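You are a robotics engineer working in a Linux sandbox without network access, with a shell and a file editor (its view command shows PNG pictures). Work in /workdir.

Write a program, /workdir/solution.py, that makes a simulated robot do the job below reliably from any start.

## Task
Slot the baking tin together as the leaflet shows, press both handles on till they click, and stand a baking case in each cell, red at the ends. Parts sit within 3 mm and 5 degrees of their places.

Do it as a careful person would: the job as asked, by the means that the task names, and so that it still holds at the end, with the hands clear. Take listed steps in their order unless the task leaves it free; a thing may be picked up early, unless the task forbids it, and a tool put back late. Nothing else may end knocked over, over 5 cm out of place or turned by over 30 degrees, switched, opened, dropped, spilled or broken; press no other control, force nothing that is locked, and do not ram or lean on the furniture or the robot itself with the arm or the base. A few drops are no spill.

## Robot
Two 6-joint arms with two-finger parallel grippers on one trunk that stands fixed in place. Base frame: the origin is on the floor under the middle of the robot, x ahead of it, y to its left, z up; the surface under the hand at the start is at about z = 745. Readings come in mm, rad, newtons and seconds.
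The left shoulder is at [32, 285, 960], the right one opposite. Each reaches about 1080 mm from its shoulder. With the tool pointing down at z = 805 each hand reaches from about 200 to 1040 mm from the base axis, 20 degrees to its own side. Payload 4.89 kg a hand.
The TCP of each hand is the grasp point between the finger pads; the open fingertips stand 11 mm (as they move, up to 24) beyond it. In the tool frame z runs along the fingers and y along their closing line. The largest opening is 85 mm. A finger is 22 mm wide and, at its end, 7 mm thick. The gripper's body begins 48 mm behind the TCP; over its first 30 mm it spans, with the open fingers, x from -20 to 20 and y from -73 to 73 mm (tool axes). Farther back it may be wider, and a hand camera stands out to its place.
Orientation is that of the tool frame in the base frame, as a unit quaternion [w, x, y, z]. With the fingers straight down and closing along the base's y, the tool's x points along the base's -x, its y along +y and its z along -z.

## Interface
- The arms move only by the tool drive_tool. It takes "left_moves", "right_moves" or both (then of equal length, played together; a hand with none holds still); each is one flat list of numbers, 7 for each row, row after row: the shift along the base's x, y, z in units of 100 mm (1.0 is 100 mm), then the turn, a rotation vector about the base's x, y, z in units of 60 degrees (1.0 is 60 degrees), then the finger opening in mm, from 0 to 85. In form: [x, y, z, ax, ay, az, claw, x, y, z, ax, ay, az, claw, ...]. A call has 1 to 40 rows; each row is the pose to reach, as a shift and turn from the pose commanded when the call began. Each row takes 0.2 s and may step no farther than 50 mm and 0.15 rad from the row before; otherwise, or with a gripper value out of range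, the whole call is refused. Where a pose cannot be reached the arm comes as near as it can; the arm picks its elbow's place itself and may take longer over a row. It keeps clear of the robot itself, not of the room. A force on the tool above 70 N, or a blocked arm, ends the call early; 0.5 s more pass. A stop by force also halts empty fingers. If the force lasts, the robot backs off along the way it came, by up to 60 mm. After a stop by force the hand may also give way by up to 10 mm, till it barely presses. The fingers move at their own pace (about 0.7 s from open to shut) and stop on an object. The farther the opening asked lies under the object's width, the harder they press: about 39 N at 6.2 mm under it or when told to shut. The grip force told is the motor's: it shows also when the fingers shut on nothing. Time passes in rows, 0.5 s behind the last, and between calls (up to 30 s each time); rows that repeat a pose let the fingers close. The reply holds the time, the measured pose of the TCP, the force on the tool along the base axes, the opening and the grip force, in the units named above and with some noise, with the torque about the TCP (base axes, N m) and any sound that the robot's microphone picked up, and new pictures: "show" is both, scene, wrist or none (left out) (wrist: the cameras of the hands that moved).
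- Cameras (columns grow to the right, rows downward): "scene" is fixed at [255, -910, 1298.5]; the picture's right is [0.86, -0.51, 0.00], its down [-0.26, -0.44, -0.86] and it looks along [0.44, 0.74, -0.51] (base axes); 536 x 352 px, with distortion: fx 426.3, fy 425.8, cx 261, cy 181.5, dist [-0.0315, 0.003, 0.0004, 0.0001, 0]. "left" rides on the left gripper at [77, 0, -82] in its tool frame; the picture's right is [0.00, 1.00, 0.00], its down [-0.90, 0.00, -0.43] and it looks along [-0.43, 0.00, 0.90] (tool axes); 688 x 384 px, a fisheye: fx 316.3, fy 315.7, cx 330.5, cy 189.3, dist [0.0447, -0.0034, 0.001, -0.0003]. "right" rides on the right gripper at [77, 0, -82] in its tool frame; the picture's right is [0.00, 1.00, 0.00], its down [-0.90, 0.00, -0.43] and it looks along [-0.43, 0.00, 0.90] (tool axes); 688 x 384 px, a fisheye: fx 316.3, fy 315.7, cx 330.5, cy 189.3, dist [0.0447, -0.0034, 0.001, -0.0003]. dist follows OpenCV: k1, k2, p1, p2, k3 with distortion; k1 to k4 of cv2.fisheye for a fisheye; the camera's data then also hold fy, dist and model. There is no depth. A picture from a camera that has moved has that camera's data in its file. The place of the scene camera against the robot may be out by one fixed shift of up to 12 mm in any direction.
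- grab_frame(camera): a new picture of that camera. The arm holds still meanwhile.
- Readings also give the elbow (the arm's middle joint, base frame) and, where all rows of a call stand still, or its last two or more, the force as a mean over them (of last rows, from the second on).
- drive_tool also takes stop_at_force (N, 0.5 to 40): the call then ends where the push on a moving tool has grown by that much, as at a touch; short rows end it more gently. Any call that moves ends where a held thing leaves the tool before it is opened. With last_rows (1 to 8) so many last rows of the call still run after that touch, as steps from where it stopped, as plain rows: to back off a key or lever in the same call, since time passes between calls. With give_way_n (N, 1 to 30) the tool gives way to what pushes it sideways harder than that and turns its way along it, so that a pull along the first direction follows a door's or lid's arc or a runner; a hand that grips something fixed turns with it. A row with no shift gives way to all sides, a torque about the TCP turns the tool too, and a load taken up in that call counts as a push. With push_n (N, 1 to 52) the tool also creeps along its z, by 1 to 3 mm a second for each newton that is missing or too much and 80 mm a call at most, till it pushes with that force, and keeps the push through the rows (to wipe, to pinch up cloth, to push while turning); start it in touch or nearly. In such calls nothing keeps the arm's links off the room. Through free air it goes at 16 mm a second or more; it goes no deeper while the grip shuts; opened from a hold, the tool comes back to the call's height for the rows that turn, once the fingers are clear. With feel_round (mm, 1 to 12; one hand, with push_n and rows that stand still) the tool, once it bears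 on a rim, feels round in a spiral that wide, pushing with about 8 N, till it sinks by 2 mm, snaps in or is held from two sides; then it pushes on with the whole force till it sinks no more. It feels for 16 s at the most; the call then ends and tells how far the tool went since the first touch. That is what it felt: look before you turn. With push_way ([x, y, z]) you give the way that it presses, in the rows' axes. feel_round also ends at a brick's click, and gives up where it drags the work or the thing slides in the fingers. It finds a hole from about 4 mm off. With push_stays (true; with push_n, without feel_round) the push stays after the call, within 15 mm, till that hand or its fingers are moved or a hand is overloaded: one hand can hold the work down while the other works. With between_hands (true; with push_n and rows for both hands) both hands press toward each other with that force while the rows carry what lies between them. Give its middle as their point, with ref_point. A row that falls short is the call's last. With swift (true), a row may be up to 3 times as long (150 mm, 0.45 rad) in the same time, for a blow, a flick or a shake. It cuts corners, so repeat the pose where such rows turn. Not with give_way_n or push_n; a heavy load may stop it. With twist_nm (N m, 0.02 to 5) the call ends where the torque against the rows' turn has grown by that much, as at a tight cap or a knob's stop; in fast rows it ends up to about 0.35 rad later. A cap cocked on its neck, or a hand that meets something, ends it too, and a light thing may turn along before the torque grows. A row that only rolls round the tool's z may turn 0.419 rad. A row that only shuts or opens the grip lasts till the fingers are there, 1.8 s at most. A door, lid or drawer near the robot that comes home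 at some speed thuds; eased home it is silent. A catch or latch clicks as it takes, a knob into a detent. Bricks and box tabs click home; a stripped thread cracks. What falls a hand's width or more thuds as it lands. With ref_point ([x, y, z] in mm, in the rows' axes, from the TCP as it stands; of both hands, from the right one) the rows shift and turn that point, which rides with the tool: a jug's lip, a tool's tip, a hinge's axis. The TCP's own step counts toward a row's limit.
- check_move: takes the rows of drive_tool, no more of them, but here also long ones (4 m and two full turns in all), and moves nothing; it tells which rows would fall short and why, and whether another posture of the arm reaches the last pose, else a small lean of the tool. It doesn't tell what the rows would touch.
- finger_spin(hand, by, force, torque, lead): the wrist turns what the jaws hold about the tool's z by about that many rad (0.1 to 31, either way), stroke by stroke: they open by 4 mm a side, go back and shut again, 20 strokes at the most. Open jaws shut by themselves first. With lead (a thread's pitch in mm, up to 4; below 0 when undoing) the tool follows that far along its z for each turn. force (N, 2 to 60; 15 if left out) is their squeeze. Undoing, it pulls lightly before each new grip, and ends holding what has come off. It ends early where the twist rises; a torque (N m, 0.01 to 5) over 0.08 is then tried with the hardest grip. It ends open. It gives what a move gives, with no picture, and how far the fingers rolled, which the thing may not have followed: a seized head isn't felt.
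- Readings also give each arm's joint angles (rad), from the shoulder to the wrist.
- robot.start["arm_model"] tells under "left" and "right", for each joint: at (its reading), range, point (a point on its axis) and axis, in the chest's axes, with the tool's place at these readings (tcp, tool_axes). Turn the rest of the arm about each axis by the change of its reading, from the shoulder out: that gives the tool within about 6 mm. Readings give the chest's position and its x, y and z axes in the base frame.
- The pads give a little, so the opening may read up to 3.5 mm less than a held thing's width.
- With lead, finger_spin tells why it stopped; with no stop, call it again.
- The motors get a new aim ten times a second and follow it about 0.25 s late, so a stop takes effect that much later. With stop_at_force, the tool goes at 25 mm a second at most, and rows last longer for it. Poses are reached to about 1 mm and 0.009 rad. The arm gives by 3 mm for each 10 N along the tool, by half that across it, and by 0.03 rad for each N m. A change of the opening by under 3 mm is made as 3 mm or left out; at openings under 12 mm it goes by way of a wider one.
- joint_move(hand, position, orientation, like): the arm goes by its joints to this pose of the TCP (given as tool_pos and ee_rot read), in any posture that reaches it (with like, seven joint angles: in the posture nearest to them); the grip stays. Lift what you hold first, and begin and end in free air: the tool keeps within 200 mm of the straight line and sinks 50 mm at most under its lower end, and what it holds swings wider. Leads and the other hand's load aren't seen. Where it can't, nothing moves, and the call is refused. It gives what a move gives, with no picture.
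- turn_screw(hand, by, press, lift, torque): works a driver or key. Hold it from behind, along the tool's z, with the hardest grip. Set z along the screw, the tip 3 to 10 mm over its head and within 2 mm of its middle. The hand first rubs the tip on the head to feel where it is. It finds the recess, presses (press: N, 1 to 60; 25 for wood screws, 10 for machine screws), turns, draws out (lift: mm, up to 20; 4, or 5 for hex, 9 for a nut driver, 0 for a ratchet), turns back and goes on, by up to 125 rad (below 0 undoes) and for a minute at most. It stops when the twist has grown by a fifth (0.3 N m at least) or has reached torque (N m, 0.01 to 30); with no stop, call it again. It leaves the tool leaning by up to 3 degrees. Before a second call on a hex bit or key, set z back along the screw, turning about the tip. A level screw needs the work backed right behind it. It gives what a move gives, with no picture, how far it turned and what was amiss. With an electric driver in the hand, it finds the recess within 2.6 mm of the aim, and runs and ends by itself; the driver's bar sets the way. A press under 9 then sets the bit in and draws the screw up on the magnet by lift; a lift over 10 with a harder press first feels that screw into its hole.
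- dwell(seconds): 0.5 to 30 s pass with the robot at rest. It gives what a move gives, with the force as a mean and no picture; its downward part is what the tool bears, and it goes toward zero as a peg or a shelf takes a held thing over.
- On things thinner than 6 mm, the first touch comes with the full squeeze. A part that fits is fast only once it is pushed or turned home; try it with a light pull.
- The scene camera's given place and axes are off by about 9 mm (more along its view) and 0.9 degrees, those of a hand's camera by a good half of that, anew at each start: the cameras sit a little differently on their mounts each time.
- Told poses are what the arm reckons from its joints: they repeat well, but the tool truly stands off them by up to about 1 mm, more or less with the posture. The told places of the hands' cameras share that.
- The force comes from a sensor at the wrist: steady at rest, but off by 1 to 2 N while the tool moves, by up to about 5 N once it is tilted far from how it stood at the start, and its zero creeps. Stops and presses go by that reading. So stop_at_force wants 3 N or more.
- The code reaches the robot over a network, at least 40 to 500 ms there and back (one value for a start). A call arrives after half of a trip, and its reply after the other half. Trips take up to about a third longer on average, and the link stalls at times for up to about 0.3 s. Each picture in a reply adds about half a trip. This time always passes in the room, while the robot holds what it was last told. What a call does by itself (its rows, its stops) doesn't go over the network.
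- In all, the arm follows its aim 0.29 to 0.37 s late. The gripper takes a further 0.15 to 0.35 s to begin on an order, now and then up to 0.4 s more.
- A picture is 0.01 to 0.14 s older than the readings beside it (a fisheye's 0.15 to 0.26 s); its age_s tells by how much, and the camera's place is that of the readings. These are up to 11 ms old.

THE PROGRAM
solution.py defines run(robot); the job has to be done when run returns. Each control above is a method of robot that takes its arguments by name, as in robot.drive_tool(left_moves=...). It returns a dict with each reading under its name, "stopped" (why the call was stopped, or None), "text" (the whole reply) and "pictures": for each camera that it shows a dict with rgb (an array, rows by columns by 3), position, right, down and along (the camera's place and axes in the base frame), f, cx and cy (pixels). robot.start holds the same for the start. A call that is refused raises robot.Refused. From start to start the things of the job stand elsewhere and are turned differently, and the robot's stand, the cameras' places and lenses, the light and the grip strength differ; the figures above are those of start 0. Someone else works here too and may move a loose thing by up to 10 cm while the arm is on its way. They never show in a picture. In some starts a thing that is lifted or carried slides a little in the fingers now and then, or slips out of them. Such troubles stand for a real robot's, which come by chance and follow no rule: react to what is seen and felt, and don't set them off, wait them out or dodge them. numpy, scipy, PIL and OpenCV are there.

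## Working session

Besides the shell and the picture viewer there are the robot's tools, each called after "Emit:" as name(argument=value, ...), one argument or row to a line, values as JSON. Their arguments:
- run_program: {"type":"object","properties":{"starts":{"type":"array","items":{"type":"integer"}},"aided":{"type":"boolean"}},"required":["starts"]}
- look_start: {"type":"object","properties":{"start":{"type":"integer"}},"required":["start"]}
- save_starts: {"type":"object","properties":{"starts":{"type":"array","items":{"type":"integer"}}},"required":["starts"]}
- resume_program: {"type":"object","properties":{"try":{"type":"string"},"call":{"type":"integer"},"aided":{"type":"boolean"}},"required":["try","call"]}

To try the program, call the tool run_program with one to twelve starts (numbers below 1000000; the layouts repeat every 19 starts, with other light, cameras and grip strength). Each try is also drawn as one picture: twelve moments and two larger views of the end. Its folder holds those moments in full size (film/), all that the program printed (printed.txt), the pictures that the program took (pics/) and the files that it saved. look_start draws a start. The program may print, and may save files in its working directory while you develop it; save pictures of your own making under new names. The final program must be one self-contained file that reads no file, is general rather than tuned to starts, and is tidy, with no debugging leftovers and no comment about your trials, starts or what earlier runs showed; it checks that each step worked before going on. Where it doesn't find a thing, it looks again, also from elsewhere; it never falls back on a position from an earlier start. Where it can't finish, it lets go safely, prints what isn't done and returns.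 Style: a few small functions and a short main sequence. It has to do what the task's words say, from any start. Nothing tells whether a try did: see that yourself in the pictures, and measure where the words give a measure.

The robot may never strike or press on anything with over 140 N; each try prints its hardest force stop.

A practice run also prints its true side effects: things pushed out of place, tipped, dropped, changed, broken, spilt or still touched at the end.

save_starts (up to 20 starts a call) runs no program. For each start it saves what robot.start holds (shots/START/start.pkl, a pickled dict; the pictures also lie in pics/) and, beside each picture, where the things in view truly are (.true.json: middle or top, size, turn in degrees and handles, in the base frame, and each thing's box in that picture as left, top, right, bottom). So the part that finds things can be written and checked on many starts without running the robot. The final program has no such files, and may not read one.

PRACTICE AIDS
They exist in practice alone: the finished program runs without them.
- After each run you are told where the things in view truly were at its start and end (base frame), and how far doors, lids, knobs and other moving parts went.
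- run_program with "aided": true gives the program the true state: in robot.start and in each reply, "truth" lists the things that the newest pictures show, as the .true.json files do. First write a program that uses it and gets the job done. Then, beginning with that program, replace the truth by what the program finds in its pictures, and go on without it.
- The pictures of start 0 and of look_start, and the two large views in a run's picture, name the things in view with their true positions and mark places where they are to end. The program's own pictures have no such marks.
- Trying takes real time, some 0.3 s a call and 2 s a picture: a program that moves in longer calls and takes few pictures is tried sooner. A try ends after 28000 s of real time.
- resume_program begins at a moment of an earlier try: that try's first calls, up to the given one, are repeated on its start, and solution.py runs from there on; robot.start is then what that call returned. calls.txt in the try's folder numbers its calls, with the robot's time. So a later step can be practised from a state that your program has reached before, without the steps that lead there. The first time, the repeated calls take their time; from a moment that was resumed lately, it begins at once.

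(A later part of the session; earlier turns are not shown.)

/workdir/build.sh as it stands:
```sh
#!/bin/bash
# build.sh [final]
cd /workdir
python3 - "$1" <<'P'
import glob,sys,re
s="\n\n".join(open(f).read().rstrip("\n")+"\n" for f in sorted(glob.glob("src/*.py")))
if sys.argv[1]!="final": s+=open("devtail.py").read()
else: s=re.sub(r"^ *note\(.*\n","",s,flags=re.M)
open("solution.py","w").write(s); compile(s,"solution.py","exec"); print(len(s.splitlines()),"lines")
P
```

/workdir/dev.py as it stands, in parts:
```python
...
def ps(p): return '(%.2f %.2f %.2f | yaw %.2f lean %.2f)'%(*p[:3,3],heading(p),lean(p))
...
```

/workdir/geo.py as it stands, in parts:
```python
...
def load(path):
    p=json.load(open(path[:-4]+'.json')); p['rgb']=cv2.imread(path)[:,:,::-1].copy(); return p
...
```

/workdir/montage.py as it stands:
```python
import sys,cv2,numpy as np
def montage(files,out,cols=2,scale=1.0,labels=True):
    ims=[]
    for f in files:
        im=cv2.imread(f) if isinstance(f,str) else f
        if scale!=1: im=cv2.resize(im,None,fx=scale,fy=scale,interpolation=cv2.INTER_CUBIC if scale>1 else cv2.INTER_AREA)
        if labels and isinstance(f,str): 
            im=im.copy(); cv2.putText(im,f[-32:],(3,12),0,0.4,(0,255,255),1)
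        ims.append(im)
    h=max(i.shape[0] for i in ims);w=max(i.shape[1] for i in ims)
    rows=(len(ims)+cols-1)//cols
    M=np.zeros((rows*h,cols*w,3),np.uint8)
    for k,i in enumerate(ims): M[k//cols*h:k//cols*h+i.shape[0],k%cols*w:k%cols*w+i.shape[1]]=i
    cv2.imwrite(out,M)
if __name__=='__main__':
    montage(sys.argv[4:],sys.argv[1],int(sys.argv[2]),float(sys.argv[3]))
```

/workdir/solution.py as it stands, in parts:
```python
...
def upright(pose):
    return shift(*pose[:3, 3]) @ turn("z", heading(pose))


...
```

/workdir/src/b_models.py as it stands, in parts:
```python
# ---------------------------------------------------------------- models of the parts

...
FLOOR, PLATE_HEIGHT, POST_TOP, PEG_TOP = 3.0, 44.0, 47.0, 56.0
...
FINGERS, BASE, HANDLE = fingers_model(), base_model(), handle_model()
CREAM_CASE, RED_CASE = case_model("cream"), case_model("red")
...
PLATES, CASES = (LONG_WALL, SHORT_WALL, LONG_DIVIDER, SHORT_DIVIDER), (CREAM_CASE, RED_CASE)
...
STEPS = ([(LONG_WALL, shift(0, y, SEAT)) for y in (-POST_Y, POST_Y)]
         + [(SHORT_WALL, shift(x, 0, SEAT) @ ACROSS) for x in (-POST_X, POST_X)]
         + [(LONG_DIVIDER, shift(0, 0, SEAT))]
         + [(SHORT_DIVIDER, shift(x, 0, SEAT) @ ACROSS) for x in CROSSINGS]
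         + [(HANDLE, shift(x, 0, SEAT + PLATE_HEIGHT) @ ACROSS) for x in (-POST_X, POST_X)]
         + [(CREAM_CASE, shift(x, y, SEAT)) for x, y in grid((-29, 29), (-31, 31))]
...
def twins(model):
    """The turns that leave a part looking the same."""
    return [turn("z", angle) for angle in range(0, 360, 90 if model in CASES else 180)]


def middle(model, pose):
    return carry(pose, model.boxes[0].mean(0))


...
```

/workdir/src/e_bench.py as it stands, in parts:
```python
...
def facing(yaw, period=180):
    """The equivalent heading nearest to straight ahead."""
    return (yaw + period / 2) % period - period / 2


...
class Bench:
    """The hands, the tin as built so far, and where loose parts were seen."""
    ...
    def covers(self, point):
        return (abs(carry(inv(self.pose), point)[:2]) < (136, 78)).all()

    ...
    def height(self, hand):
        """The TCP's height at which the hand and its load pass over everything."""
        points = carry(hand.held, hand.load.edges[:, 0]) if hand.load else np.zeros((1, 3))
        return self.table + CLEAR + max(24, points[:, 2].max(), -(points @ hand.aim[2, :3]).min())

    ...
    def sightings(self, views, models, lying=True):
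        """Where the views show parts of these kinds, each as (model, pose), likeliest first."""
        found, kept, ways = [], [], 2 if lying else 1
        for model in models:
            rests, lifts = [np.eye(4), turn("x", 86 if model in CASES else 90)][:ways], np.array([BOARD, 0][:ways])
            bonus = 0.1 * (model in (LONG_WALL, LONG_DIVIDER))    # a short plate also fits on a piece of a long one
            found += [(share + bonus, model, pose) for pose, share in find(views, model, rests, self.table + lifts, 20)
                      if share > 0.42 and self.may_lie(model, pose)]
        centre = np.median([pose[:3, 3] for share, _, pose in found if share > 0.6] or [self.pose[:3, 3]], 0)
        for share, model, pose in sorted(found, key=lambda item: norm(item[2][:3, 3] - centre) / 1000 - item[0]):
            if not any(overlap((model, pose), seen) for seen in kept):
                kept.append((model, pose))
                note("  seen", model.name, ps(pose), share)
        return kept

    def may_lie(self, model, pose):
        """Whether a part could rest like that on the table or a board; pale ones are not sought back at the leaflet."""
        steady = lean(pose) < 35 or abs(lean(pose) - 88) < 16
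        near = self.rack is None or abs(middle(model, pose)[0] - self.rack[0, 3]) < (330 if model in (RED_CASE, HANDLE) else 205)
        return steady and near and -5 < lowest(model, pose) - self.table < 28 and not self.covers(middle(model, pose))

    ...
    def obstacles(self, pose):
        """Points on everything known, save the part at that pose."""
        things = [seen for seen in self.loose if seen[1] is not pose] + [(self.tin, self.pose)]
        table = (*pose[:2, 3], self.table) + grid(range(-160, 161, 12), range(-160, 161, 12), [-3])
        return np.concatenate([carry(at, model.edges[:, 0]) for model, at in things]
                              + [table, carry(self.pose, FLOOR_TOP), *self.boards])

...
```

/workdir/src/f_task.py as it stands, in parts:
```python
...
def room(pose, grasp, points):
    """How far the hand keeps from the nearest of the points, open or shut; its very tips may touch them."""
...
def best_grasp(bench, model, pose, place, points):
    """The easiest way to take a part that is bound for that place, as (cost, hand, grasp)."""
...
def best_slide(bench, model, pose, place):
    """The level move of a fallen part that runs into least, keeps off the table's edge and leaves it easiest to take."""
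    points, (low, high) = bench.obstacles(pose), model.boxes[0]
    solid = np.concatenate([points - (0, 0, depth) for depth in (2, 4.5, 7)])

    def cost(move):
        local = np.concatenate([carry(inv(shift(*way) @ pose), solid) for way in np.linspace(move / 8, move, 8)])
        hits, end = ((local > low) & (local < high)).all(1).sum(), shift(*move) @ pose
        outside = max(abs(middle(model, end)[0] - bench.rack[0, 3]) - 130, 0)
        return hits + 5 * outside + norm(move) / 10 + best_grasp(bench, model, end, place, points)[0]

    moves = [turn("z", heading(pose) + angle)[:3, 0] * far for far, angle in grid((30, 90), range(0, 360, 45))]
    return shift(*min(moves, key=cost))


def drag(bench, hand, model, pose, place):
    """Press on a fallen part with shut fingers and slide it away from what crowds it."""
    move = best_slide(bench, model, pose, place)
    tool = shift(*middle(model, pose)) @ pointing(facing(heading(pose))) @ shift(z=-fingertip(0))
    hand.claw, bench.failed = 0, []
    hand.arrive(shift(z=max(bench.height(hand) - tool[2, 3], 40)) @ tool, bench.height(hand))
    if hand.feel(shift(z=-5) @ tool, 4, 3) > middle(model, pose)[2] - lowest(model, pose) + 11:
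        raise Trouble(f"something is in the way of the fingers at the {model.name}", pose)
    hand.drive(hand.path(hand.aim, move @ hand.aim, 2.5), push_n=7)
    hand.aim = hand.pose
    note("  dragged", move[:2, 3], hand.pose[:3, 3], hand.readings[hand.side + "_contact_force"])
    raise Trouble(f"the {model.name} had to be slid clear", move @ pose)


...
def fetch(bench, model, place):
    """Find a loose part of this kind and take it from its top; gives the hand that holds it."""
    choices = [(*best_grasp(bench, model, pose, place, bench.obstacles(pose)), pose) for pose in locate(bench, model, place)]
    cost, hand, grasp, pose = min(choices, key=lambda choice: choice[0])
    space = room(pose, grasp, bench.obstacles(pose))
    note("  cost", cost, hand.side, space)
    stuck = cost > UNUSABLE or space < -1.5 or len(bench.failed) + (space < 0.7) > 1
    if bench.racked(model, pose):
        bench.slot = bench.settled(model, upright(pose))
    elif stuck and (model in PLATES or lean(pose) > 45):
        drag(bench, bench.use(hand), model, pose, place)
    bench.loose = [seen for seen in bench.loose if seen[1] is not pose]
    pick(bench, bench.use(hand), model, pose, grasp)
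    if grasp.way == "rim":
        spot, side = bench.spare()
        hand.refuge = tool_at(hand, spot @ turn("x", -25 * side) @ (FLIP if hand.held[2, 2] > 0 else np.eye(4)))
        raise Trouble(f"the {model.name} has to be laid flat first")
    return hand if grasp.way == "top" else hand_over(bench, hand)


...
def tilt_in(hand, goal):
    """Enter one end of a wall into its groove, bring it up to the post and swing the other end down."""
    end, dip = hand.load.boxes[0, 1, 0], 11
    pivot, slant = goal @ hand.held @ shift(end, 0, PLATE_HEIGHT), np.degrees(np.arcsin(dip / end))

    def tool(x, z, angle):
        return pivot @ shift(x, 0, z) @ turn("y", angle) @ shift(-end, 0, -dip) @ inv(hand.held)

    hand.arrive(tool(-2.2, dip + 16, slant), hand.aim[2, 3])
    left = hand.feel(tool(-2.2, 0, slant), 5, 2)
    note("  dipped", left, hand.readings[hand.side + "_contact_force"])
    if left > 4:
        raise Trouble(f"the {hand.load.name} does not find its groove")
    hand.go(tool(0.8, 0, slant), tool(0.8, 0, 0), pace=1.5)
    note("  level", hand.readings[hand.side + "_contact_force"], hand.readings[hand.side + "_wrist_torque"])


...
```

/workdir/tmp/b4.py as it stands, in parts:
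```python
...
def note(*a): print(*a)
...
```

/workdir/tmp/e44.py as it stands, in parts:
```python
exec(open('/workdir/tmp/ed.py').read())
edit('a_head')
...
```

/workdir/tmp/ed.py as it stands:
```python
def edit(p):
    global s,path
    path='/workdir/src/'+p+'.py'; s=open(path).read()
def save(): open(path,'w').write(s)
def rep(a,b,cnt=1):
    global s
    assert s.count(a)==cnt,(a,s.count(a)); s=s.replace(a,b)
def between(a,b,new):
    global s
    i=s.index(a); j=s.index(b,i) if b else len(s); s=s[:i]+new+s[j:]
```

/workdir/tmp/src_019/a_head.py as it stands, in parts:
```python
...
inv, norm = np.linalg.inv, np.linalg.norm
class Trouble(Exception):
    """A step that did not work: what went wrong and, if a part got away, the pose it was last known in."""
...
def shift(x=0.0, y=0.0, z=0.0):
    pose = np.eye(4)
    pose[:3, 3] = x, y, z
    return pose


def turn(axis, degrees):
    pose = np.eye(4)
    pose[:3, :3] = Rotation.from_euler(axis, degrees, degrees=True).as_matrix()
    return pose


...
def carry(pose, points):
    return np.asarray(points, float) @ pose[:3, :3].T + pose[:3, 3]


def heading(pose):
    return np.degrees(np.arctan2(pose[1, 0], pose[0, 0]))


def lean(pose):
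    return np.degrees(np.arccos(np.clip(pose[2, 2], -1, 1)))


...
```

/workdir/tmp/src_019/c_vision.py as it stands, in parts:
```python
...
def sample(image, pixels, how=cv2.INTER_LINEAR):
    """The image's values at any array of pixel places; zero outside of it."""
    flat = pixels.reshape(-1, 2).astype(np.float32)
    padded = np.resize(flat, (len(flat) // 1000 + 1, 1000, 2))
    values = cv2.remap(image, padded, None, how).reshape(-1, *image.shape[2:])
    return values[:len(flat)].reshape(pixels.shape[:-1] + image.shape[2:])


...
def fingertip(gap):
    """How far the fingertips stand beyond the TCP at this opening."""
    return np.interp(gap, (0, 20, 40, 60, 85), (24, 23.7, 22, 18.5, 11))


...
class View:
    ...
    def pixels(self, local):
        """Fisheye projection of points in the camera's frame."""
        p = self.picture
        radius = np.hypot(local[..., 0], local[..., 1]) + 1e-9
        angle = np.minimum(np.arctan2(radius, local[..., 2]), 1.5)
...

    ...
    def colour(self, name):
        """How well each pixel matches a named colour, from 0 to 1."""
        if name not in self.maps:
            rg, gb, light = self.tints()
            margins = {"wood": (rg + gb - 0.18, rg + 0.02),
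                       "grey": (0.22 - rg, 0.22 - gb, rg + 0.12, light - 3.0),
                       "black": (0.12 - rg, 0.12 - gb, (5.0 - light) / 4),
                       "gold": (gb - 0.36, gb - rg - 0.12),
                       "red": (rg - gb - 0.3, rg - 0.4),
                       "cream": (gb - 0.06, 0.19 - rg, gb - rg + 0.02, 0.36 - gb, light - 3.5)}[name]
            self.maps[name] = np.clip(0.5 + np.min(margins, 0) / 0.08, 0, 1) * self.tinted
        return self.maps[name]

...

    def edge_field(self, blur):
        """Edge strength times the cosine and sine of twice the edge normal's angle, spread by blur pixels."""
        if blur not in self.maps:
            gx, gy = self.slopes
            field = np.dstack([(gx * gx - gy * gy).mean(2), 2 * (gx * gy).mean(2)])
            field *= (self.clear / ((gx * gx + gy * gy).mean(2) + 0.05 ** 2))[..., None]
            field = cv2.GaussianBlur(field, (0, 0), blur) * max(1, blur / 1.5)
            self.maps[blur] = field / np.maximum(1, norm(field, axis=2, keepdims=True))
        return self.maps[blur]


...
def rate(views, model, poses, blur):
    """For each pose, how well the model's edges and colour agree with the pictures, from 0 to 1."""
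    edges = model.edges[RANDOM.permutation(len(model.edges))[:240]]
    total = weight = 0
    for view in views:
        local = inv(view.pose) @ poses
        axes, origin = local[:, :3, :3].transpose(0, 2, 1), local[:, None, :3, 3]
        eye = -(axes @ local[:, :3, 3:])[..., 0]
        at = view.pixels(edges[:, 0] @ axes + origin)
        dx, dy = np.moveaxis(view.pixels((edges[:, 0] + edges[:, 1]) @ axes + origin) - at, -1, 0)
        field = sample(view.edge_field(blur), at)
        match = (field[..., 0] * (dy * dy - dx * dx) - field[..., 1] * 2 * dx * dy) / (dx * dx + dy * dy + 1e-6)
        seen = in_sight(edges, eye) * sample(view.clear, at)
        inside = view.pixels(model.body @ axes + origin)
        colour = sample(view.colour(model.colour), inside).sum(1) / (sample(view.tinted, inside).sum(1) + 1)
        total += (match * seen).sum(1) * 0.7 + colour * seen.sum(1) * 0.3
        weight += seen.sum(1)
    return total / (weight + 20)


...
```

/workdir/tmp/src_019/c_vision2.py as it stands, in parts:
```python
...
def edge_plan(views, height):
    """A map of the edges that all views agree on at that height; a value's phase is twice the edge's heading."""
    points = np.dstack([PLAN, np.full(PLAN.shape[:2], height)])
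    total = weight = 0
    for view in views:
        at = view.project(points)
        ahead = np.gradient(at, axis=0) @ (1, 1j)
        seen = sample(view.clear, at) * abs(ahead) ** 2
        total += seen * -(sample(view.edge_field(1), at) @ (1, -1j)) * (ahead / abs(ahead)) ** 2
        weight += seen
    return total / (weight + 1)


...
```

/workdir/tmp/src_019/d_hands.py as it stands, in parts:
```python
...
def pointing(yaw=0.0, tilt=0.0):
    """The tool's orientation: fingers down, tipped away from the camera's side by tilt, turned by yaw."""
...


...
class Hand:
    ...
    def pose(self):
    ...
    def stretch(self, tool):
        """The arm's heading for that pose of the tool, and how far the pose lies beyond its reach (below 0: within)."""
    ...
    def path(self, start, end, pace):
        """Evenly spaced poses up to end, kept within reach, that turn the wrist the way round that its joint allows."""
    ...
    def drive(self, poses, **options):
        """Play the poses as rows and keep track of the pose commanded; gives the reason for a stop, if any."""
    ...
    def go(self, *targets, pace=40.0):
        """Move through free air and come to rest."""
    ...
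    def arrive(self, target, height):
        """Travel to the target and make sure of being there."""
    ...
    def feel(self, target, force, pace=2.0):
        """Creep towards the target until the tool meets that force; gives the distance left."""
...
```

View /workdir/runs/019_start48/film.png

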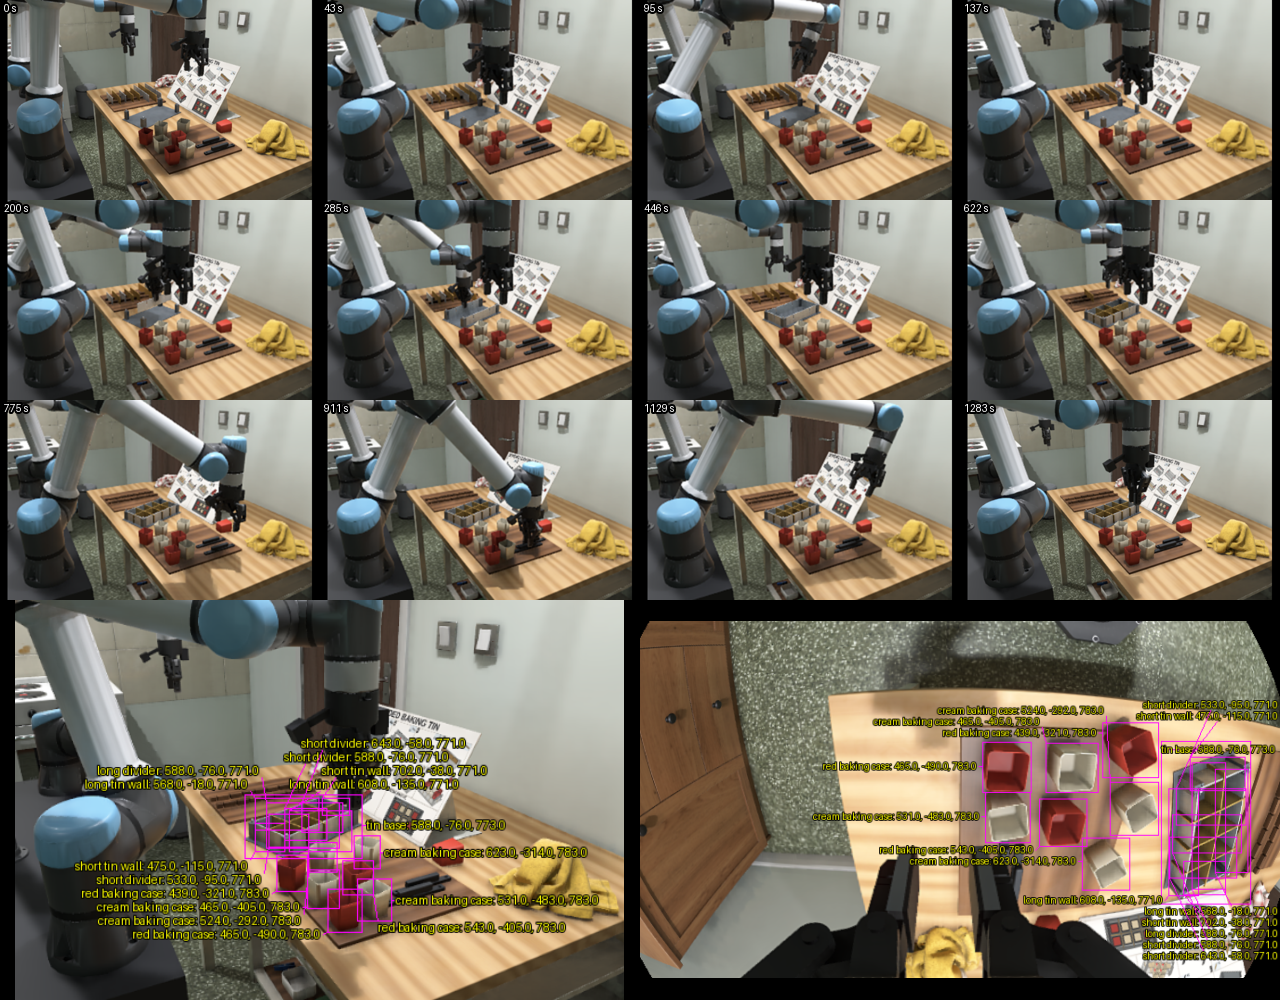

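```bash
cd /workdir; awk '/^ *[0-9]+ short wall/{f=1} f' runs/019_start23/notes.txt | grep -v "seen\|fallen.* 0\.[0-3][0-9]* [0-9.]* [0-9.]*$" | cut -c1-190 | head -110
```

```text
172 short wall [-120.    0.    4.] 546.4
178   close short wall (576.5 295.1 754.2 y-90.0 l0.0) 0.72
178   cost 4.5 left 12.04
180   pick (576.5 295.1 754.7 y-90.0 l0.0) again (576.3 294.9 754.7 y-90.0 l0.0) 0.78 top [-0.    0.   47.95] -90
184   grip 0.56 2.8 33.4 [-0.3, 0.4, 0.7]
186 TROUBLE FORCED drop [647.4 116.4 880.9]
186 short wall [-120.    0.    4.] 593.9
194   trail (612.0 292.4 763.9 y-94.6 l0.0) 0.12
194   trail (644.3 113.3 839.9 y-1.2 l26.0) 0.18
194   fallen (673.7 108.4 752.8 y153.2 l86.5) [683.68 127.93 754.17] 0.84 0.98 38.35
194   fallen (813.7 147.9 785.8 y108.7 l134.0) [824.96 159.05 770.57] 0.42 0.86 182.9
194   fallen (816.9 15.3 783.2 y91.6 l147.0) [828.8   16.73 764.74] 0.43 0.98 207.31
194   cost 53.0 left 2.07
196   pick (673.7 108.4 752.8 y153.2 l86.5) again (673.6 108.5 752.8 y153.1 l86.5) 0.84 side [22.17 20.16 22.3 ] -27
200   grip -0.74 0.0 28.9 [0.7, 2.1, 11.6]
201 TROUBLE the fingers missed the short wall [665.8 137.3 779.2]
201 short wall [-120.    0.    4.] 667.0
210   trail (653.4 100.3 837.3 y-1.7 l0.3) 0.1
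210   trail (674.8 113.9 753.2 y150.3 l86.5) 0.84
210   cost 46.93 left 3.84
212   pick (674.8 113.9 753.2 y150.3 l86.5) again (674.8 113.6 753.2 y150.5 l86.5) 0.87 side [-43.83  20.16  22.3 ] -30
216   grip -2.12 44.0 38.6 [0.6, 0.2, 2.0]
218   in hand [ 0.14  0.33 -0.68  0.9  -0.12 -0.43] 0.78
224   handover -154.69 25.73 [31.   -0.   47.95] 27.92 [-0.05  0.76 -0.66  0.    0.    0.  ] 0.61
227   grip 0.33 2.8 33.7 [-0.1, 0.6, -0.1]
232   tin (665.9 -17.3 744.7 y-98.1 l0.0) 0.62
234   dipped 0.54 [0.1, 0.0, 0.9]
236   level [-1.5, -1.6, 0.2] [0.22, 0.07, -0.03]
237   lowered -0.85 [ 0.3   0.03 -0.86] [-0.5, -0.1, 1.8]
238   let go 16.8 0.0
243   seated [ 0.64  0.67 -0.65  0.    0.    0.44] 0.62 0.66
243 short wall [120.   0.   4.] 806.6
249   close short wall (498.3 294.5 754.2 y90.1 l0.0) 0.73
249   cost 4.5 left 12.04
251   pick (498.3 294.5 754.7 y90.1 l0.0) again (498.6 294.6 754.7 y90.0 l0.0) 0.78 top [-0.    0.   47.95] -90
255   grip 0.43 2.8 34.1 [0.5, 0.4, 0.2]
257 TROUBLE FORCED drop [520.4 208.9 880.7]
257 short wall [120.   0.   4.] 847.1
265   trail (477.2 305.4 754.8 y91.8 l6.0) 0.28
265   trail (533.8 215.7 825.0 y90.0 l0.2) 0.15
265   fallen (476.7 267.0 756.5 y-87.8 l102.3) [455.2  266.12 751.82] 0.85 0.99 86.97
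265   fallen (537.5 296.0 798.3 y-90.1 l172.5) [540.38 296.02 776.52] 0.67 0.12 89.62
265   fallen (440.5 189.7 790.5 y90.3 l165.7) [435.08 189.73 769.19] 0.56 0.55 87.45
265   cost 69.34 left 1.28
267   pick (476.7 267.0 756.5 y-87.8 l102.3) again (476.8 267.1 756.5 y-88.0 l102.3) 0.86 side [22.03 19.3  21.11] -88
271   grip -0.26 0.0 28.6 [-0.1, 0.0, 2.0]
272 TROUBLE the fingers missed the short wall [452.5 244.2 772.5]
272 short wall [120.   0.   4.] 920.6
281   trail (510.8 214.5 827.2 y95.6 l0.2) 0.1
281   trail (477.5 242.9 745.8 y-90.3 l102.3) 0.18
281   fallen (430.0 228.6 803.5 y-90.0 l179.0) [429.59 228.62 781.46] 0.59 0.33 45.65
281   fallen (537.2 292.1 799.0 y90.0 l157.8) [545.49 292.11 778.68] 0.74 0.21 93.78
281   fallen (412.6 148.6 737.0 y-86.6 l31.0) [401.44 146.32 755.83] 0.42 0.88 131.54
281   fallen (476.1 215.8 756.7 y90.3 l88.6) [498.07 215.92 757.22] 0.53 0.46 66.09
281   cost 49.11 left 2.71
283   pick (476.1 215.8 756.7 y90.3 l88.6) again (477.2 214.8 756.7 y92.5 l88.6) 0.21 side [-21.1   19.91  22.52] -90
283 TROUBLE the short wall is no longer there [523.2 194.2 844.9]
283 short wall [120.   0.   4.] 980.0
292   trail (524.7 224.0 829.4 y83.4 l28.4) 0.16
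292   trail (477.4 267.2 745.1 y-90.2 l102.3) 0.18
292   fallen (429.6 244.9 799.9 y89.9 l179.0) [429.26 244.84 777.86] 0.53 0.38 33.78
292   fallen (538.4 289.9 795.8 y91.3 l157.8) [546.55 291.23 775.45] 0.74 0.24 94.57
292   fallen (479.0 215.1 752.4 y90.3 l85.6) [500.95 215.16 754.14] 0.51 0.47 68.55
292   fallen (430.2 390.3 741.3 y-90.1 l90.0) [408.17 390.4  741.32] 0.53 0.67 132.73
292   cost 114.28 left -0.99
295   dragged [  0.42 -90.  ] [501.9 126.5 768.9] [-0.2, 5.7, 8.6]
295 TROUBLE the short wall had to be slid clear [501.9 126.5 768.9]
295 short wall [120.   0.   4.] 1054.9
304   trail (477.3 271.3 746.9 y-89.6 l102.3) 0.14
304   trail (484.7 120.0 752.4 y97.5 l85.6) 0.05
304   fallen (429.4 120.6 738.2 y-90.0 l95.7) [407.46 120.58 736.07] 0.52 0.83 94.02
304   fallen (430.4 2.6 743.3 y-88.6 l82.9) [408.56   2.43 746.01] 0.53 0.56 153.87
304   fallen (440.6 235.2 803.3 y89.9 l35.2) [427.88 235.53 821.31] 0.57 0.6 132.59
304   cost 39.71 left 30.0
306   pick (440.6 235.2 803.3 y89.9 l35.2) again (440.4 235.5 803.3 y89.2 l35.2) 0.01 top [-0.    0.   47.95] -90
306 TROUBLE the short wall is no longer there [410.1 235.6 887. ]
306 short wall [120.   0.   4.] 1115.3
314   trail (477.3 272.4 744.8 y-90.0 l102.3) 0.16
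314   trail (491.9 102.2 744.5 y89.6 l85.6) 0.13
314   fallen (614.6 294.0 800.4 y-94.0 l149.7) [625.16 290.62 781.37] 0.86 0.0 206.64
314   fallen (429.3 128.0 737.3 y-90.1 l97.7) [407.51 128.04 734.32] 0.53 0.83 93.9
314   fallen (440.1 233.1 803.6 y90.1 l35.6) [427.33 233.26 821.47] 0.5 0.6 131.02
314   fallen (537.8 296.7 798.2 y-89.6 l167.7) [542.49 296.99 776.68] 0.7 0.0 176.67
314   cost 40.07 left 30.0
316   pick (440.1 233.1 803.6 y90.1 l35.6) again (439.6 232.3 803.6 y91.5 l35.6) 0.02 top [-0.    0.   47.95] -90
316 TROUBLE the short wall is no longer there [409.2 232.7 887.1]
316 short wall [120.   0.   4.] 1172.5
324   trail (477.2 269.8 747.1 y-89.7 l102.3) 0.15
324   trail (484.3 121.4 748.4 y98.0 l85.6) 0.06
324   fallen (429.5 174.1 740.9 y-90.7 l98.3) [407.72 174.54 737.7 ] 0.48 0.85 105.87
324   fallen (430.1 67.4 742.8 y-90.1 l88.8) [408.06  67.41 743.3 ] 0.51 0.69 109.74
324   fallen (535.5 287.8 807.0 y-94.9 l154.0) [540.   279.26 787.21] 0.66 0.0 158.86
324   cost 47.85 left 2.89
326   pick (430.1 67.4 742.8 y-90.1 l88.8) again (429.9 66.9 742.8 y-90.0 l88.8) 0.39 side [22.07 20.01 22.45] 90
331   grip 2.32 0.0 31.5 [0.6, 0.0, -0.3]
332 TROUBLE the fingers missed the short wall [408.1  44.5 765.6]
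332 short wall [120.   0.   4.] 1252.7
341   trail (475.6 154.1 757.9 y91.2 l85.6) 0.12
341   trail (429.8 88.3 742.5 y-89.9 l88.8) 0.31
341   fallen (425.3 -68.1 788.0 y-90.0 l172.2) [428.27 -68.13 766.23] 0.42 0.08 136.57
341   fallen (192.4 128.4 774.0 y95.5 l77.7) [170.92 126.78 778.66] 0.53 0.98 244.45
349   trail (479.2 157.5 745.8 y91.5 l85.6) 0.12
349   trail (429.9 73.5 742.5 y-90.1 l88.8) 0.27
349   fallen (430.0 -49.8 742.6 y90.0 l89.4) [451.98 -49.81 742.81] 0.41 0.74 124.76
349   fallen (191.8 115.5 780.0 y-82.5 l145.6) [180.1  111.2  761.85] 0.4 0.98 232.09
349   cost 48.72 left 2.63
351   pick (430.0 -49.8 742.6 y90.0 l89.4) again (430.5 -48.7 742.6 y90.0 l89.4) 0.44 side [22.04 20.28 22.21] 90
355   grip 2.28 0.0 26.9 [-2.1, 1.6, 9.4]
356 TROUBLE the fingers missed the short wall [452.9 -26.5 768.9]
356 short wall [120.   0.   4.] 1385.2
```

```bash
cd /workdir; grep -n -B8 -A12 "683. -285" runs/019_start38/notes.txt | cut -c1-170; python3 - <<'P'
import glob,re,numpy as np
rows=[]
for f in sorted(glob.glob('runs/01[6789]*/notes.txt')):
    name=None; L=open(f).read().splitlines()
    for i,l in enumerate(L):
        m=re.match(r'\s*\d+ (long|short|cream|red|handle)( wall| divider| baking case)? \[',l)
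        if m: name=m.group(1)
        if '  cost' in l and name in('cream','red','handle'):
            t=l.split()
            if len(t)>4 and float(t[4])<3: print(f.split('/')[1],name,l.strip(),'|',L[i+1].strip()[:70],'|',L[i+2].strip()[:70])
P
```

```text
170-436 handle [120.   0.  48.] 1170.9
171-440   close handle (760.6 -488.0 762.9 y153.6 l90.0) 0.79
172-440   cost 173.6 right 5.62
173-442   pick (760.6 -488.0 762.9 y153.6 l90.0) again (760.5 -488.4 762.9 y153.7 l90.0) 0.55 side [-56.    19.38   4.  ] -26
174-446   grip 0.13 8.0 32.8 [1.6, -0.6, 1.6]
175-453   handover -25.37 -25.11 [ 0.   -0.   32.63] 16.04 [-0.02 -2.16 -1.49 -2.86  1.22  0.1 ] 0.63
176-456   grip 0.47 12.1 32.2 [-1.3, 1.1, -0.2]
177-461   tin (686.8 -165.3 745.3 y-91.8 l0.0) 0.79
178:463 TROUBLE the left hand cannot reach [ 683. -285.  848.] [ 658.  -263.9  848.1]
179-463 handle [120.   0.  48.] 1241.8
180-467   let go 26.0 0.0
181-478   trail (603.7 55.5 755.1 y-179.5 l0.3) 0.75
182-478   cost 0.37 right 10.96
183-480   pick (603.7 55.5 755.3 y-179.5 l0.0) again (603.6 55.4 755.3 y-179.4 l0.0) 0.68 top [ 0.   -0.   32.63] 0
184-484   grip 0.21 12.1 33.3 [1.1, -1.0, 0.9]
185-487   tin (686.6 -164.7 745.3 y-91.9 l0.0) 0.82
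186-489   pressed [ 0.31 -0.38  1.4 ] [1.7, -0.3, 1.5] 
187-490   pressed [ 0.81 -0.88  0.1 ] [1.1, -0.2, 1.6] snap
188-491   let go 26.0 0.1
189-492 cream baking case [-29. -31.   4.] 1325.7
190-496   close red baking case (653.9 -459.7 755.0 y-16.2 l1.0) 0.71
017_start14 handle 274   cost 26.51 right 1.58 | 276   pick (770.7 -450.6 755.1 y-0.0 l0.0) again (770.4 -450.4 755.1 y | 280   grip 0.11 12.0 39.7 [-0.3, 0.5, 0.1]
018_start29 cream 487   cost 43.62 left 2.55 | 489   pick (573.1 -116.1 748.7 y18.5 l0.0) again (573.3 -116.3 748.7 y | 493   grip 0.66 45.9 14.8 [0.0, -0.2, 0.8]
019_start40 cream 490   cost 48.9 right 1.81 | 492   pick (567.6 -125.4 748.5 y144.6 l0.0) again (567.3 -125.7 748.5  | 496   grip 0.45 45.9 14.5 [0.2, 0.4, 0.7]
019_start48 handle 286   cost 126.68 right -5.09 | 288   pick (634.5 -474.4 754.7 y0.0 l0.0) again (634.4 -474.3 754.7 y- | 291 TROUBLE something is in the way of the fingers at the handle [ 634
019_start48 handle 300   cost 160.58 right -5.76 | 302   pick (633.9 -474.0 754.7 y0.0 l0.0) again (634.5 -474.6 754.7 y0 | 305 TROUBLE something is in the way of the fingers at the handle [ 634
019_start48 handle 314   cost 189.49 right -5.58 | 316   pick (634.3 -474.2 754.7 y-0.1 l0.0) again (634.4 -474.3 754.7 y | 319 TROUBLE something is in the way of the fingers at the handle [ 634
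019_start48 handle 328   cost 219.37 right -5.56 | 330   pick (633.9 -474.2 754.7 y-0.1 l0.0) again (634.4 -474.4 754.7 y | 333 TROUBLE something is in the way of the fingers at the handle [ 634
019_start48 handle 342   cost 249.22 right -5.54 | 344   pick (634.1 -474.2 754.7 y-0.0 l0.0) again (634.4 -474.1 754.7 y | 347 TROUBLE something is in the way of the fingers at the handle [ 634
019_start48 handle 356   cost 279.88 right -5.65 | 358   pick (634.0 -474.0 754.7 y-0.0 l0.0) again (634.4 -474.2 754.7 y | 361 TROUBLE something is in the way of the fingers at the handle [ 634
019_start48 handle 370   cost 309.69 right -5.61 | 372   pick (634.1 -474.2 754.7 y-0.1 l0.0) again (634.3 -474.4 754.7 y | 375 TROUBLE something is in the way of the fingers at the handle [ 634
019_start48 handle 384   cost 337.85 right -5.31 | 386   pick (633.6 -474.0 754.7 y-0.2 l0.0) again (634.4 -474.1 754.7 y | 389 TROUBLE something is in the way of the fingers at the handle [ 634
019_start48 handle 398   cost 367.46 right -5.24 | 400   pick (633.8 -474.1 754.7 y-0.1 l0.0) again (634.1 -474.3 754.7 y | 403 TROUBLE something is in the way of the fingers at the handle [ 633
019_start48 handle 412   cost 399.07 right -5.51 | 414   pick (633.7 -474.2 754.7 y-0.1 l0.0) again (634.2 -474.4 754.7 y | 417 TROUBLE something is in the way of the fingers at the handle [ 634
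019_start48 handle 426   cost 429.33 right -5.55 | 428   pick (634.1 -474.2 754.7 y-0.1 l0.0) again (634.4 -474.4 754.7 y | 431 TROUBLE something is in the way of the fingers at the handle [ 634
019_start49 handle 287   cost 30.29 right 1.14 | 289   pick (583.4 -399.9 754.3 y0.6 l0.0) again (584.1 -399.9 754.3 y0 | 293   grip 0.64 12.0 31.9 [0.2, -0.3, -0.1]
```

```bash
cd /workdir; grep -n "edge_field\|\.maps" src/*.py; python3 - <<'P'
exec(open('/workdir/tmp/ed.py').read())
edit('c_vision')
rep('''self.maps[name] = np.clip(0.5 + np.min(margins, 0) / 0.08, 0, 1) * self.tinted''','''self.maps[name] = np.clip(0.5 + np.min(margins, 0) / 0.08, 0, 1).astype(np.float32) * self.tinted''')
between('''    def edge_field(self, blur):''','''# ------------------------------''','''    def edge_field(self, pixels, blur):
        """Edge strength times the cosine and sine of twice the edge normal's angle, spread by blur pixels."""
        step = 2 if blur > 2 else 1
        if blur not in self.maps:
            gx, gy = self.slopes
            field = np.dstack([(gx * gx - gy * gy).mean(2), 2 * (gx * gy).mean(2)])
            field *= (self.clear / ((gx * gx + gy * gy).mean(2) + 0.05 ** 2))[..., None]
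            field = cv2.GaussianBlur(field, (0, 0), blur)[::step, ::step] * max(1, blur / 1.5)
            self.maps[blur] = field / np.maximum(1, norm(field, axis=2, keepdims=True))
        return sample(self.maps[blur], pixels / step)


''')
rep('''field = sample(view.edge_field(blur), at)''','''field = view.edge_field(at, blur)''')
save()
edit('c_vision2')
rep('''sample(view.edge_field(1), at)''','''view.edge_field(at, 1)''')
rep('''        found, kept''','''        found, kept''',0)
save()
edit('e_bench')
rep('''                      if share > 0.42 and self.may_lie(model, pose)]
''','''                      if share > 0.42 and self.may_lie(model, pose)]
            for view in views:
                view.maps.clear()
''')
save()
P
python3 tmp/b5.py
```

```text
src/c_vision.py:44:        self.maps = {}
src/c_vision.py:73:        if name not in self.maps:
src/c_vision.py:81:            self.maps[name] = np.clip(0.5 + np.min(margins, 0) / 0.08, 0, 1) * self.tinted
src/c_vision.py:82:        return self.maps[name]
src/c_vision.py:90:        wiped.slopes, wiped.maps = [slope * mask[..., None] for slope in self.slopes], {}
src/c_vision.py:98:    def edge_field(self, blur):
src/c_vision.py:100:        if blur not in self.maps:
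src/c_vision.py:105:            self.maps[blur] = field / np.maximum(1, norm(field, axis=2, keepdims=True))
src/c_vision.py:106:        return self.maps[blur]
src/c_vision.py:138:        field = sample(view.edge_field(blur), at)
src/c_vision2.py:15:        total += seen * -(sample(view.edge_field(1), at) @ (1, -1j)) * (ahead / abs(ahead)) ** 2
loaded 122
calibrated 231 265
calibrated 218 265
rack 271 328
62.41992688179016 271 328
```

```bash
cd /workdir; python3 - <<'P'
exec(open('/workdir/tmp/ed.py').read())
edit('f_task')
between('''    pivot, slant = goal @ hand.held''','''    note("  level"''','''    slant = np.degrees(np.arcsin(dip / end))

    def tool(held, x, z, angle):
        return goal @ held @ shift(end + x, 0, PLATE_HEIGHT + z) @ turn("y", angle) @ shift(-end, 0, -dip) @ inv(held)

    held = min((hand.held @ twin for twin in twins(hand.load)), key=lambda way: hand.stretch(tool(way, 0, 0, slant))[1])
    hand.arrive(tool(held, -2.2, dip + 16, slant), hand.aim[2, 3])
    left = hand.feel(tool(held, -2.2, 0, slant), 5, 2)
    note("  dipped", left, hand.readings[hand.side + "_contact_force"])
    if left > 4:
        raise Trouble(f"the {hand.load.name} does not find its groove")
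    hand.go(tool(held, 0.8, 0, slant), tool(held, 0.8, 0, 0), pace=1.5)
''')
rep('''    """The level move of a fallen part that runs into least, keeps off the table's edge and leaves it easiest to take."""
    points, (low, high) = bench.obstacles(pose), model.boxes[0]
    solid = np.concatenate([points - (0, 0, depth) for depth in (2, 4.5, 7)])
''','''    """The level move of a part that runs into least, keeps off the table's edge and leaves it easiest to take."""
    points, (low, high) = bench.obstacles(pose), model.boxes[0]
    solid = np.concatenate([points - (0, 0, depth) for depth in (2, 4.5, 7)]
                           + [np.minimum(points - (0, 0, 2), (np.inf, np.inf, middle(model, pose)[2]))])
''')
between('''    """Press on a fallen part with shut''','''    hand.aim = hand.pose
    note("  dragged"''','''    """Slide a part away from what crowds it, with shut fingers that press on it or reach into it."""
    move, centre = best_slide(bench, model, pose, place), middle(model, pose)
    tool = shift(*centre) @ pointing(facing(heading(pose))) @ shift(z=-fingertip(0))
    hand.claw, bench.failed = 0, []
    hand.arrive(shift(z=max(bench.height(hand) - tool[2, 3], 40)) @ tool, bench.height(hand))
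    left = hand.feel(shift(z=-5) @ tool, 4, 3)
    if left > carry(pose, model.edges[:, 0])[:, 2].max() - centre[2] + 11:
        raise Trouble(f"something is in the way of the fingers at the {model.name}", pose)
    hand.drive(hand.path(hand.aim, move @ hand.aim, 2.5), **({"push_n": 7} if left > 1.5 else {}))
''')
rep('''    elif stuck and (model in PLATES or lean(pose) > 45):
''','''    elif stuck and not (model in CASES and lean(pose) < 45 and bench.covers(pose[:3, 3])):
''')
save()
P
sed -n '/^def fetch/,/^# ---/p' src/f_task.py; grep -h "dragged" runs/01[89]*/notes.txt | head -40
```

```text
def fetch(bench, model, place):
    """Find a loose part of this kind and take it from its top; gives the hand that holds it."""
    choices = [(*best_grasp(bench, model, pose, place, bench.obstacles(pose)), pose) for pose in locate(bench, model, place)]
    cost, hand, grasp, pose = min(choices, key=lambda choice: choice[0])
    space = room(pose, grasp, bench.obstacles(pose))
    note("  cost", cost, hand.side, space)
    stuck = cost > UNUSABLE or space < -1.5 or len(bench.failed) + (space < 0.7) > 1
    if bench.racked(model, pose):
        bench.slot = bench.settled(model, upright(pose))
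    elif stuck and not (model in CASES and lean(pose) < 45 and bench.covers(pose[:3, 3])):
        drag(bench, bench.use(hand), model, pose, place)
    bench.loose = [seen for seen in bench.loose if seen[1] is not pose]
    pick(bench, bench.use(hand), model, pose, grasp)
    if grasp.way == "rim":
        spot, side = bench.spare()
        hand.refuge = tool_at(hand, spot @ turn("x", -25 * side) @ (FLIP if hand.held[2, 2] > 0 else np.eye(4)))
        raise Trouble(f"the {model.name} has to be laid flat first")
    return hand if grasp.way == "top" else hand_over(bench, hand)


# ---------------------------------------------------------------- putting parts in
239   dragged [  3.01 -29.85] [ 627.5 -181.7  773.3] [0.5, 4.5, 6.4]
280   dragged [ -0.22 -30.  ] [ 625.  -188.4  773.3] [-1.7, 4.9, 9.1]
321   dragged [-20.9  -21.52] [ 605.7 -188.1  772.1] [2.8, 4.6, 7.3]
348   dragged [-20.49 -21.92] [ 596.5 -197.6  771.9] [1.8, 4.4, 7.7]
267   dragged [-19.37  22.91] [635.2 -49.5 771.7] [2.5, -1.4, 6.5]
215   dragged [29.97 -1.27] [792.2 133.8 771.6] [-2.0, 1.9, 6.6]
230   dragged [29.97 -1.31] [820.8 133.2 771. ] [-2.7, 0.2, 6.7]
259   dragged [29.9  -2.39] [849.3 132.8 771.2] [-2.6, 0.7, 6.1]
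419   dragged [30.   -0.42] [787.8 134.2 771.2] [-0.1, -0.3, 2.1]
431   dragged [30.  -0.5] [816.4 132.7 771. ] [-2.9, -0.3, 8.9]
295   dragged [  0.42 -90.  ] [501.9 126.5 768.9] [-0.2, 5.7, 8.6]
```

```bash
cd /workdir; python3 - <<'P'
exec(open('/workdir/tmp/ed.py').read())
edit('f_task')
rep('''    elif stuck and not (model in CASES and lean(pose) < 45 and bench.covers(pose[:3, 3])):
''','''    elif stuck and (model in PLATES or lean(pose) > 45 or not bench.covers(pose[:3, 3])):
''')
save()
P
cat > tmp/b6.py <<'P'
exec(open('/workdir/dev.py').read())
for f in 'd_hands','e_bench','f_task': exec(open(f'/workdir/src/{f}.py').read())
class Replay:
    def __init__(s,L): s.start=L[0][2]
L=pickle.load(open('tmp/short48.pkl','rb')); b=Bench(Replay(L)); b.pose=pickle.load(open('runs/019_start48/cal.pkl','rb'))['pose']
b.rack,b.boards,lo=pickle.load(open('tmp/bench48.pkl','rb')); N={m.name:m for m in (*PLATES,*CASES)}
cases=[(N[n],p) for n,p in lo if 'case' in n]; b.built={i:STEPS[i] for i in range(8)}; b.busy=b.hands[1]
other=(HANDLE,shift(671,-450,755))
def trial(model,pose,place,things):
    b.loose=things; out=[ps(pose)]
    for k in range(3):
        t=time.time(); pts=b.obstacles(pose); c,h,g=best_grasp(b,model,pose,place,pts); r=room(pose,g,pts)
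        out.append('cost %.0f room %.1f'%(c,r))
        if r>0.7: break
        m=best_slide(b,model,pose,place); out.append('slide %s %.0fs'%(m[:2,3].round(),time.time()-t)); pose=m@pose
    print(*out,flush=True)
for x,y in ((634.4,-474.3),(671,-474),(671,-428),(645,-425),(671,-360),(700,-395),(660,-470)):
    trial(HANDLE,shift(x,y,755),STEPS[8][1],cases+[other])
trial(CREAM_CASE,shift(497,-355,755),STEPS[10][1],cases)
trial(CREAM_CASE,shift(590,-450,755),STEPS[10][1],cases+[(RED_CASE,shift(645,-450,755)),(RED_CASE,shift(590,-505,755))])
P
python3 tmp/b6.py
```

```text
(634.40 -474.30 755.00 | yaw 0.00 lean 0.00) cost 129 room -5.5 slide [ -0. -30.] 1s cost 0 room 11.6
(671.00 -474.00 755.00 | yaw 0.00 lean 0.00) cost 131 room -5.8 slide [-21. -21.] 1s cost 0 room 11.6
(671.00 -428.00 755.00 | yaw 0.00 lean 0.00) cost 129 room -5.5 slide [21. 21.] 1s cost 0 room 11.6
(645.00 -425.00 755.00 | yaw 0.00 lean 0.00) cost 125 room -4.8 slide [21. 21.] 1s cost 0 room 11.6
(671.00 -360.00 755.00 | yaw 0.00 lean 0.00) cost 8 room 4.6
(700.00 -395.00 755.00 | yaw 0.00 lean 0.00) cost 0 room 11.6
(660.00 -470.00 755.00 | yaw 0.00 lean 0.00) cost 125 room -4.8 slide [-21. -21.] 1s cost 0 room 10.2
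(497.00 -355.00 755.00 | yaw 0.00 lean 0.00) cost 19 room 3.6
(590.00 -450.00 755.00 | yaw 0.00 lean 0.00) cost 116 room -1.5 slide [ 0. 30.] 3s cost 0 room 11.9
```

```bash
cd /workdir; cat > tmp/hook_crowd.py <<'E'

# ---- DEV: practise dragging upright handles and cases
_fetch, _slide, _DONE = fetch, best_slide, set()
def fetch(bench, model, place):
    key = len(bench.built)
    if key not in _DONE and key in (8, 10, 15) and norm(bench.pose[:2, 3] - (588, -76)) > 8:
        _DONE.add(key); bench.failed = [np.eye(4)] * 2; note('FORCED drag')
    return _fetch(bench, model, place)
def best_slide(bench, model, pose, place):
    others = [p for m, p in bench.loose if m is HANDLE and norm(p[:3, 3] - pose[:3, 3]) > 5]
    if model is HANDLE and 'crowd' not in _DONE and others and norm(bench.pose[:2, 3] - (588, -76)) > 8:
        _DONE.add('crowd'); d = carry(inv(upright(pose)), others[0][:3, 3])
        if lean(pose) < 5 and lean(others[0]) < 5 and abs(facing(heading(pose) - heading(others[0]))) < 4 and abs(d[1]) < 70:
            note('FORCED crowding', d)
            return shift(*(upright(pose)[:2, 1] * (d[1] - 23 * np.sign(d[1]))))
    return _slide(bench, model, pose, place)
E
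./build.sh; cat tmp/hook_crowd.py >> solution.py; rm -rf tmp/src_020; cp -r src tmp/src_020
```

```text
1448 lines
```

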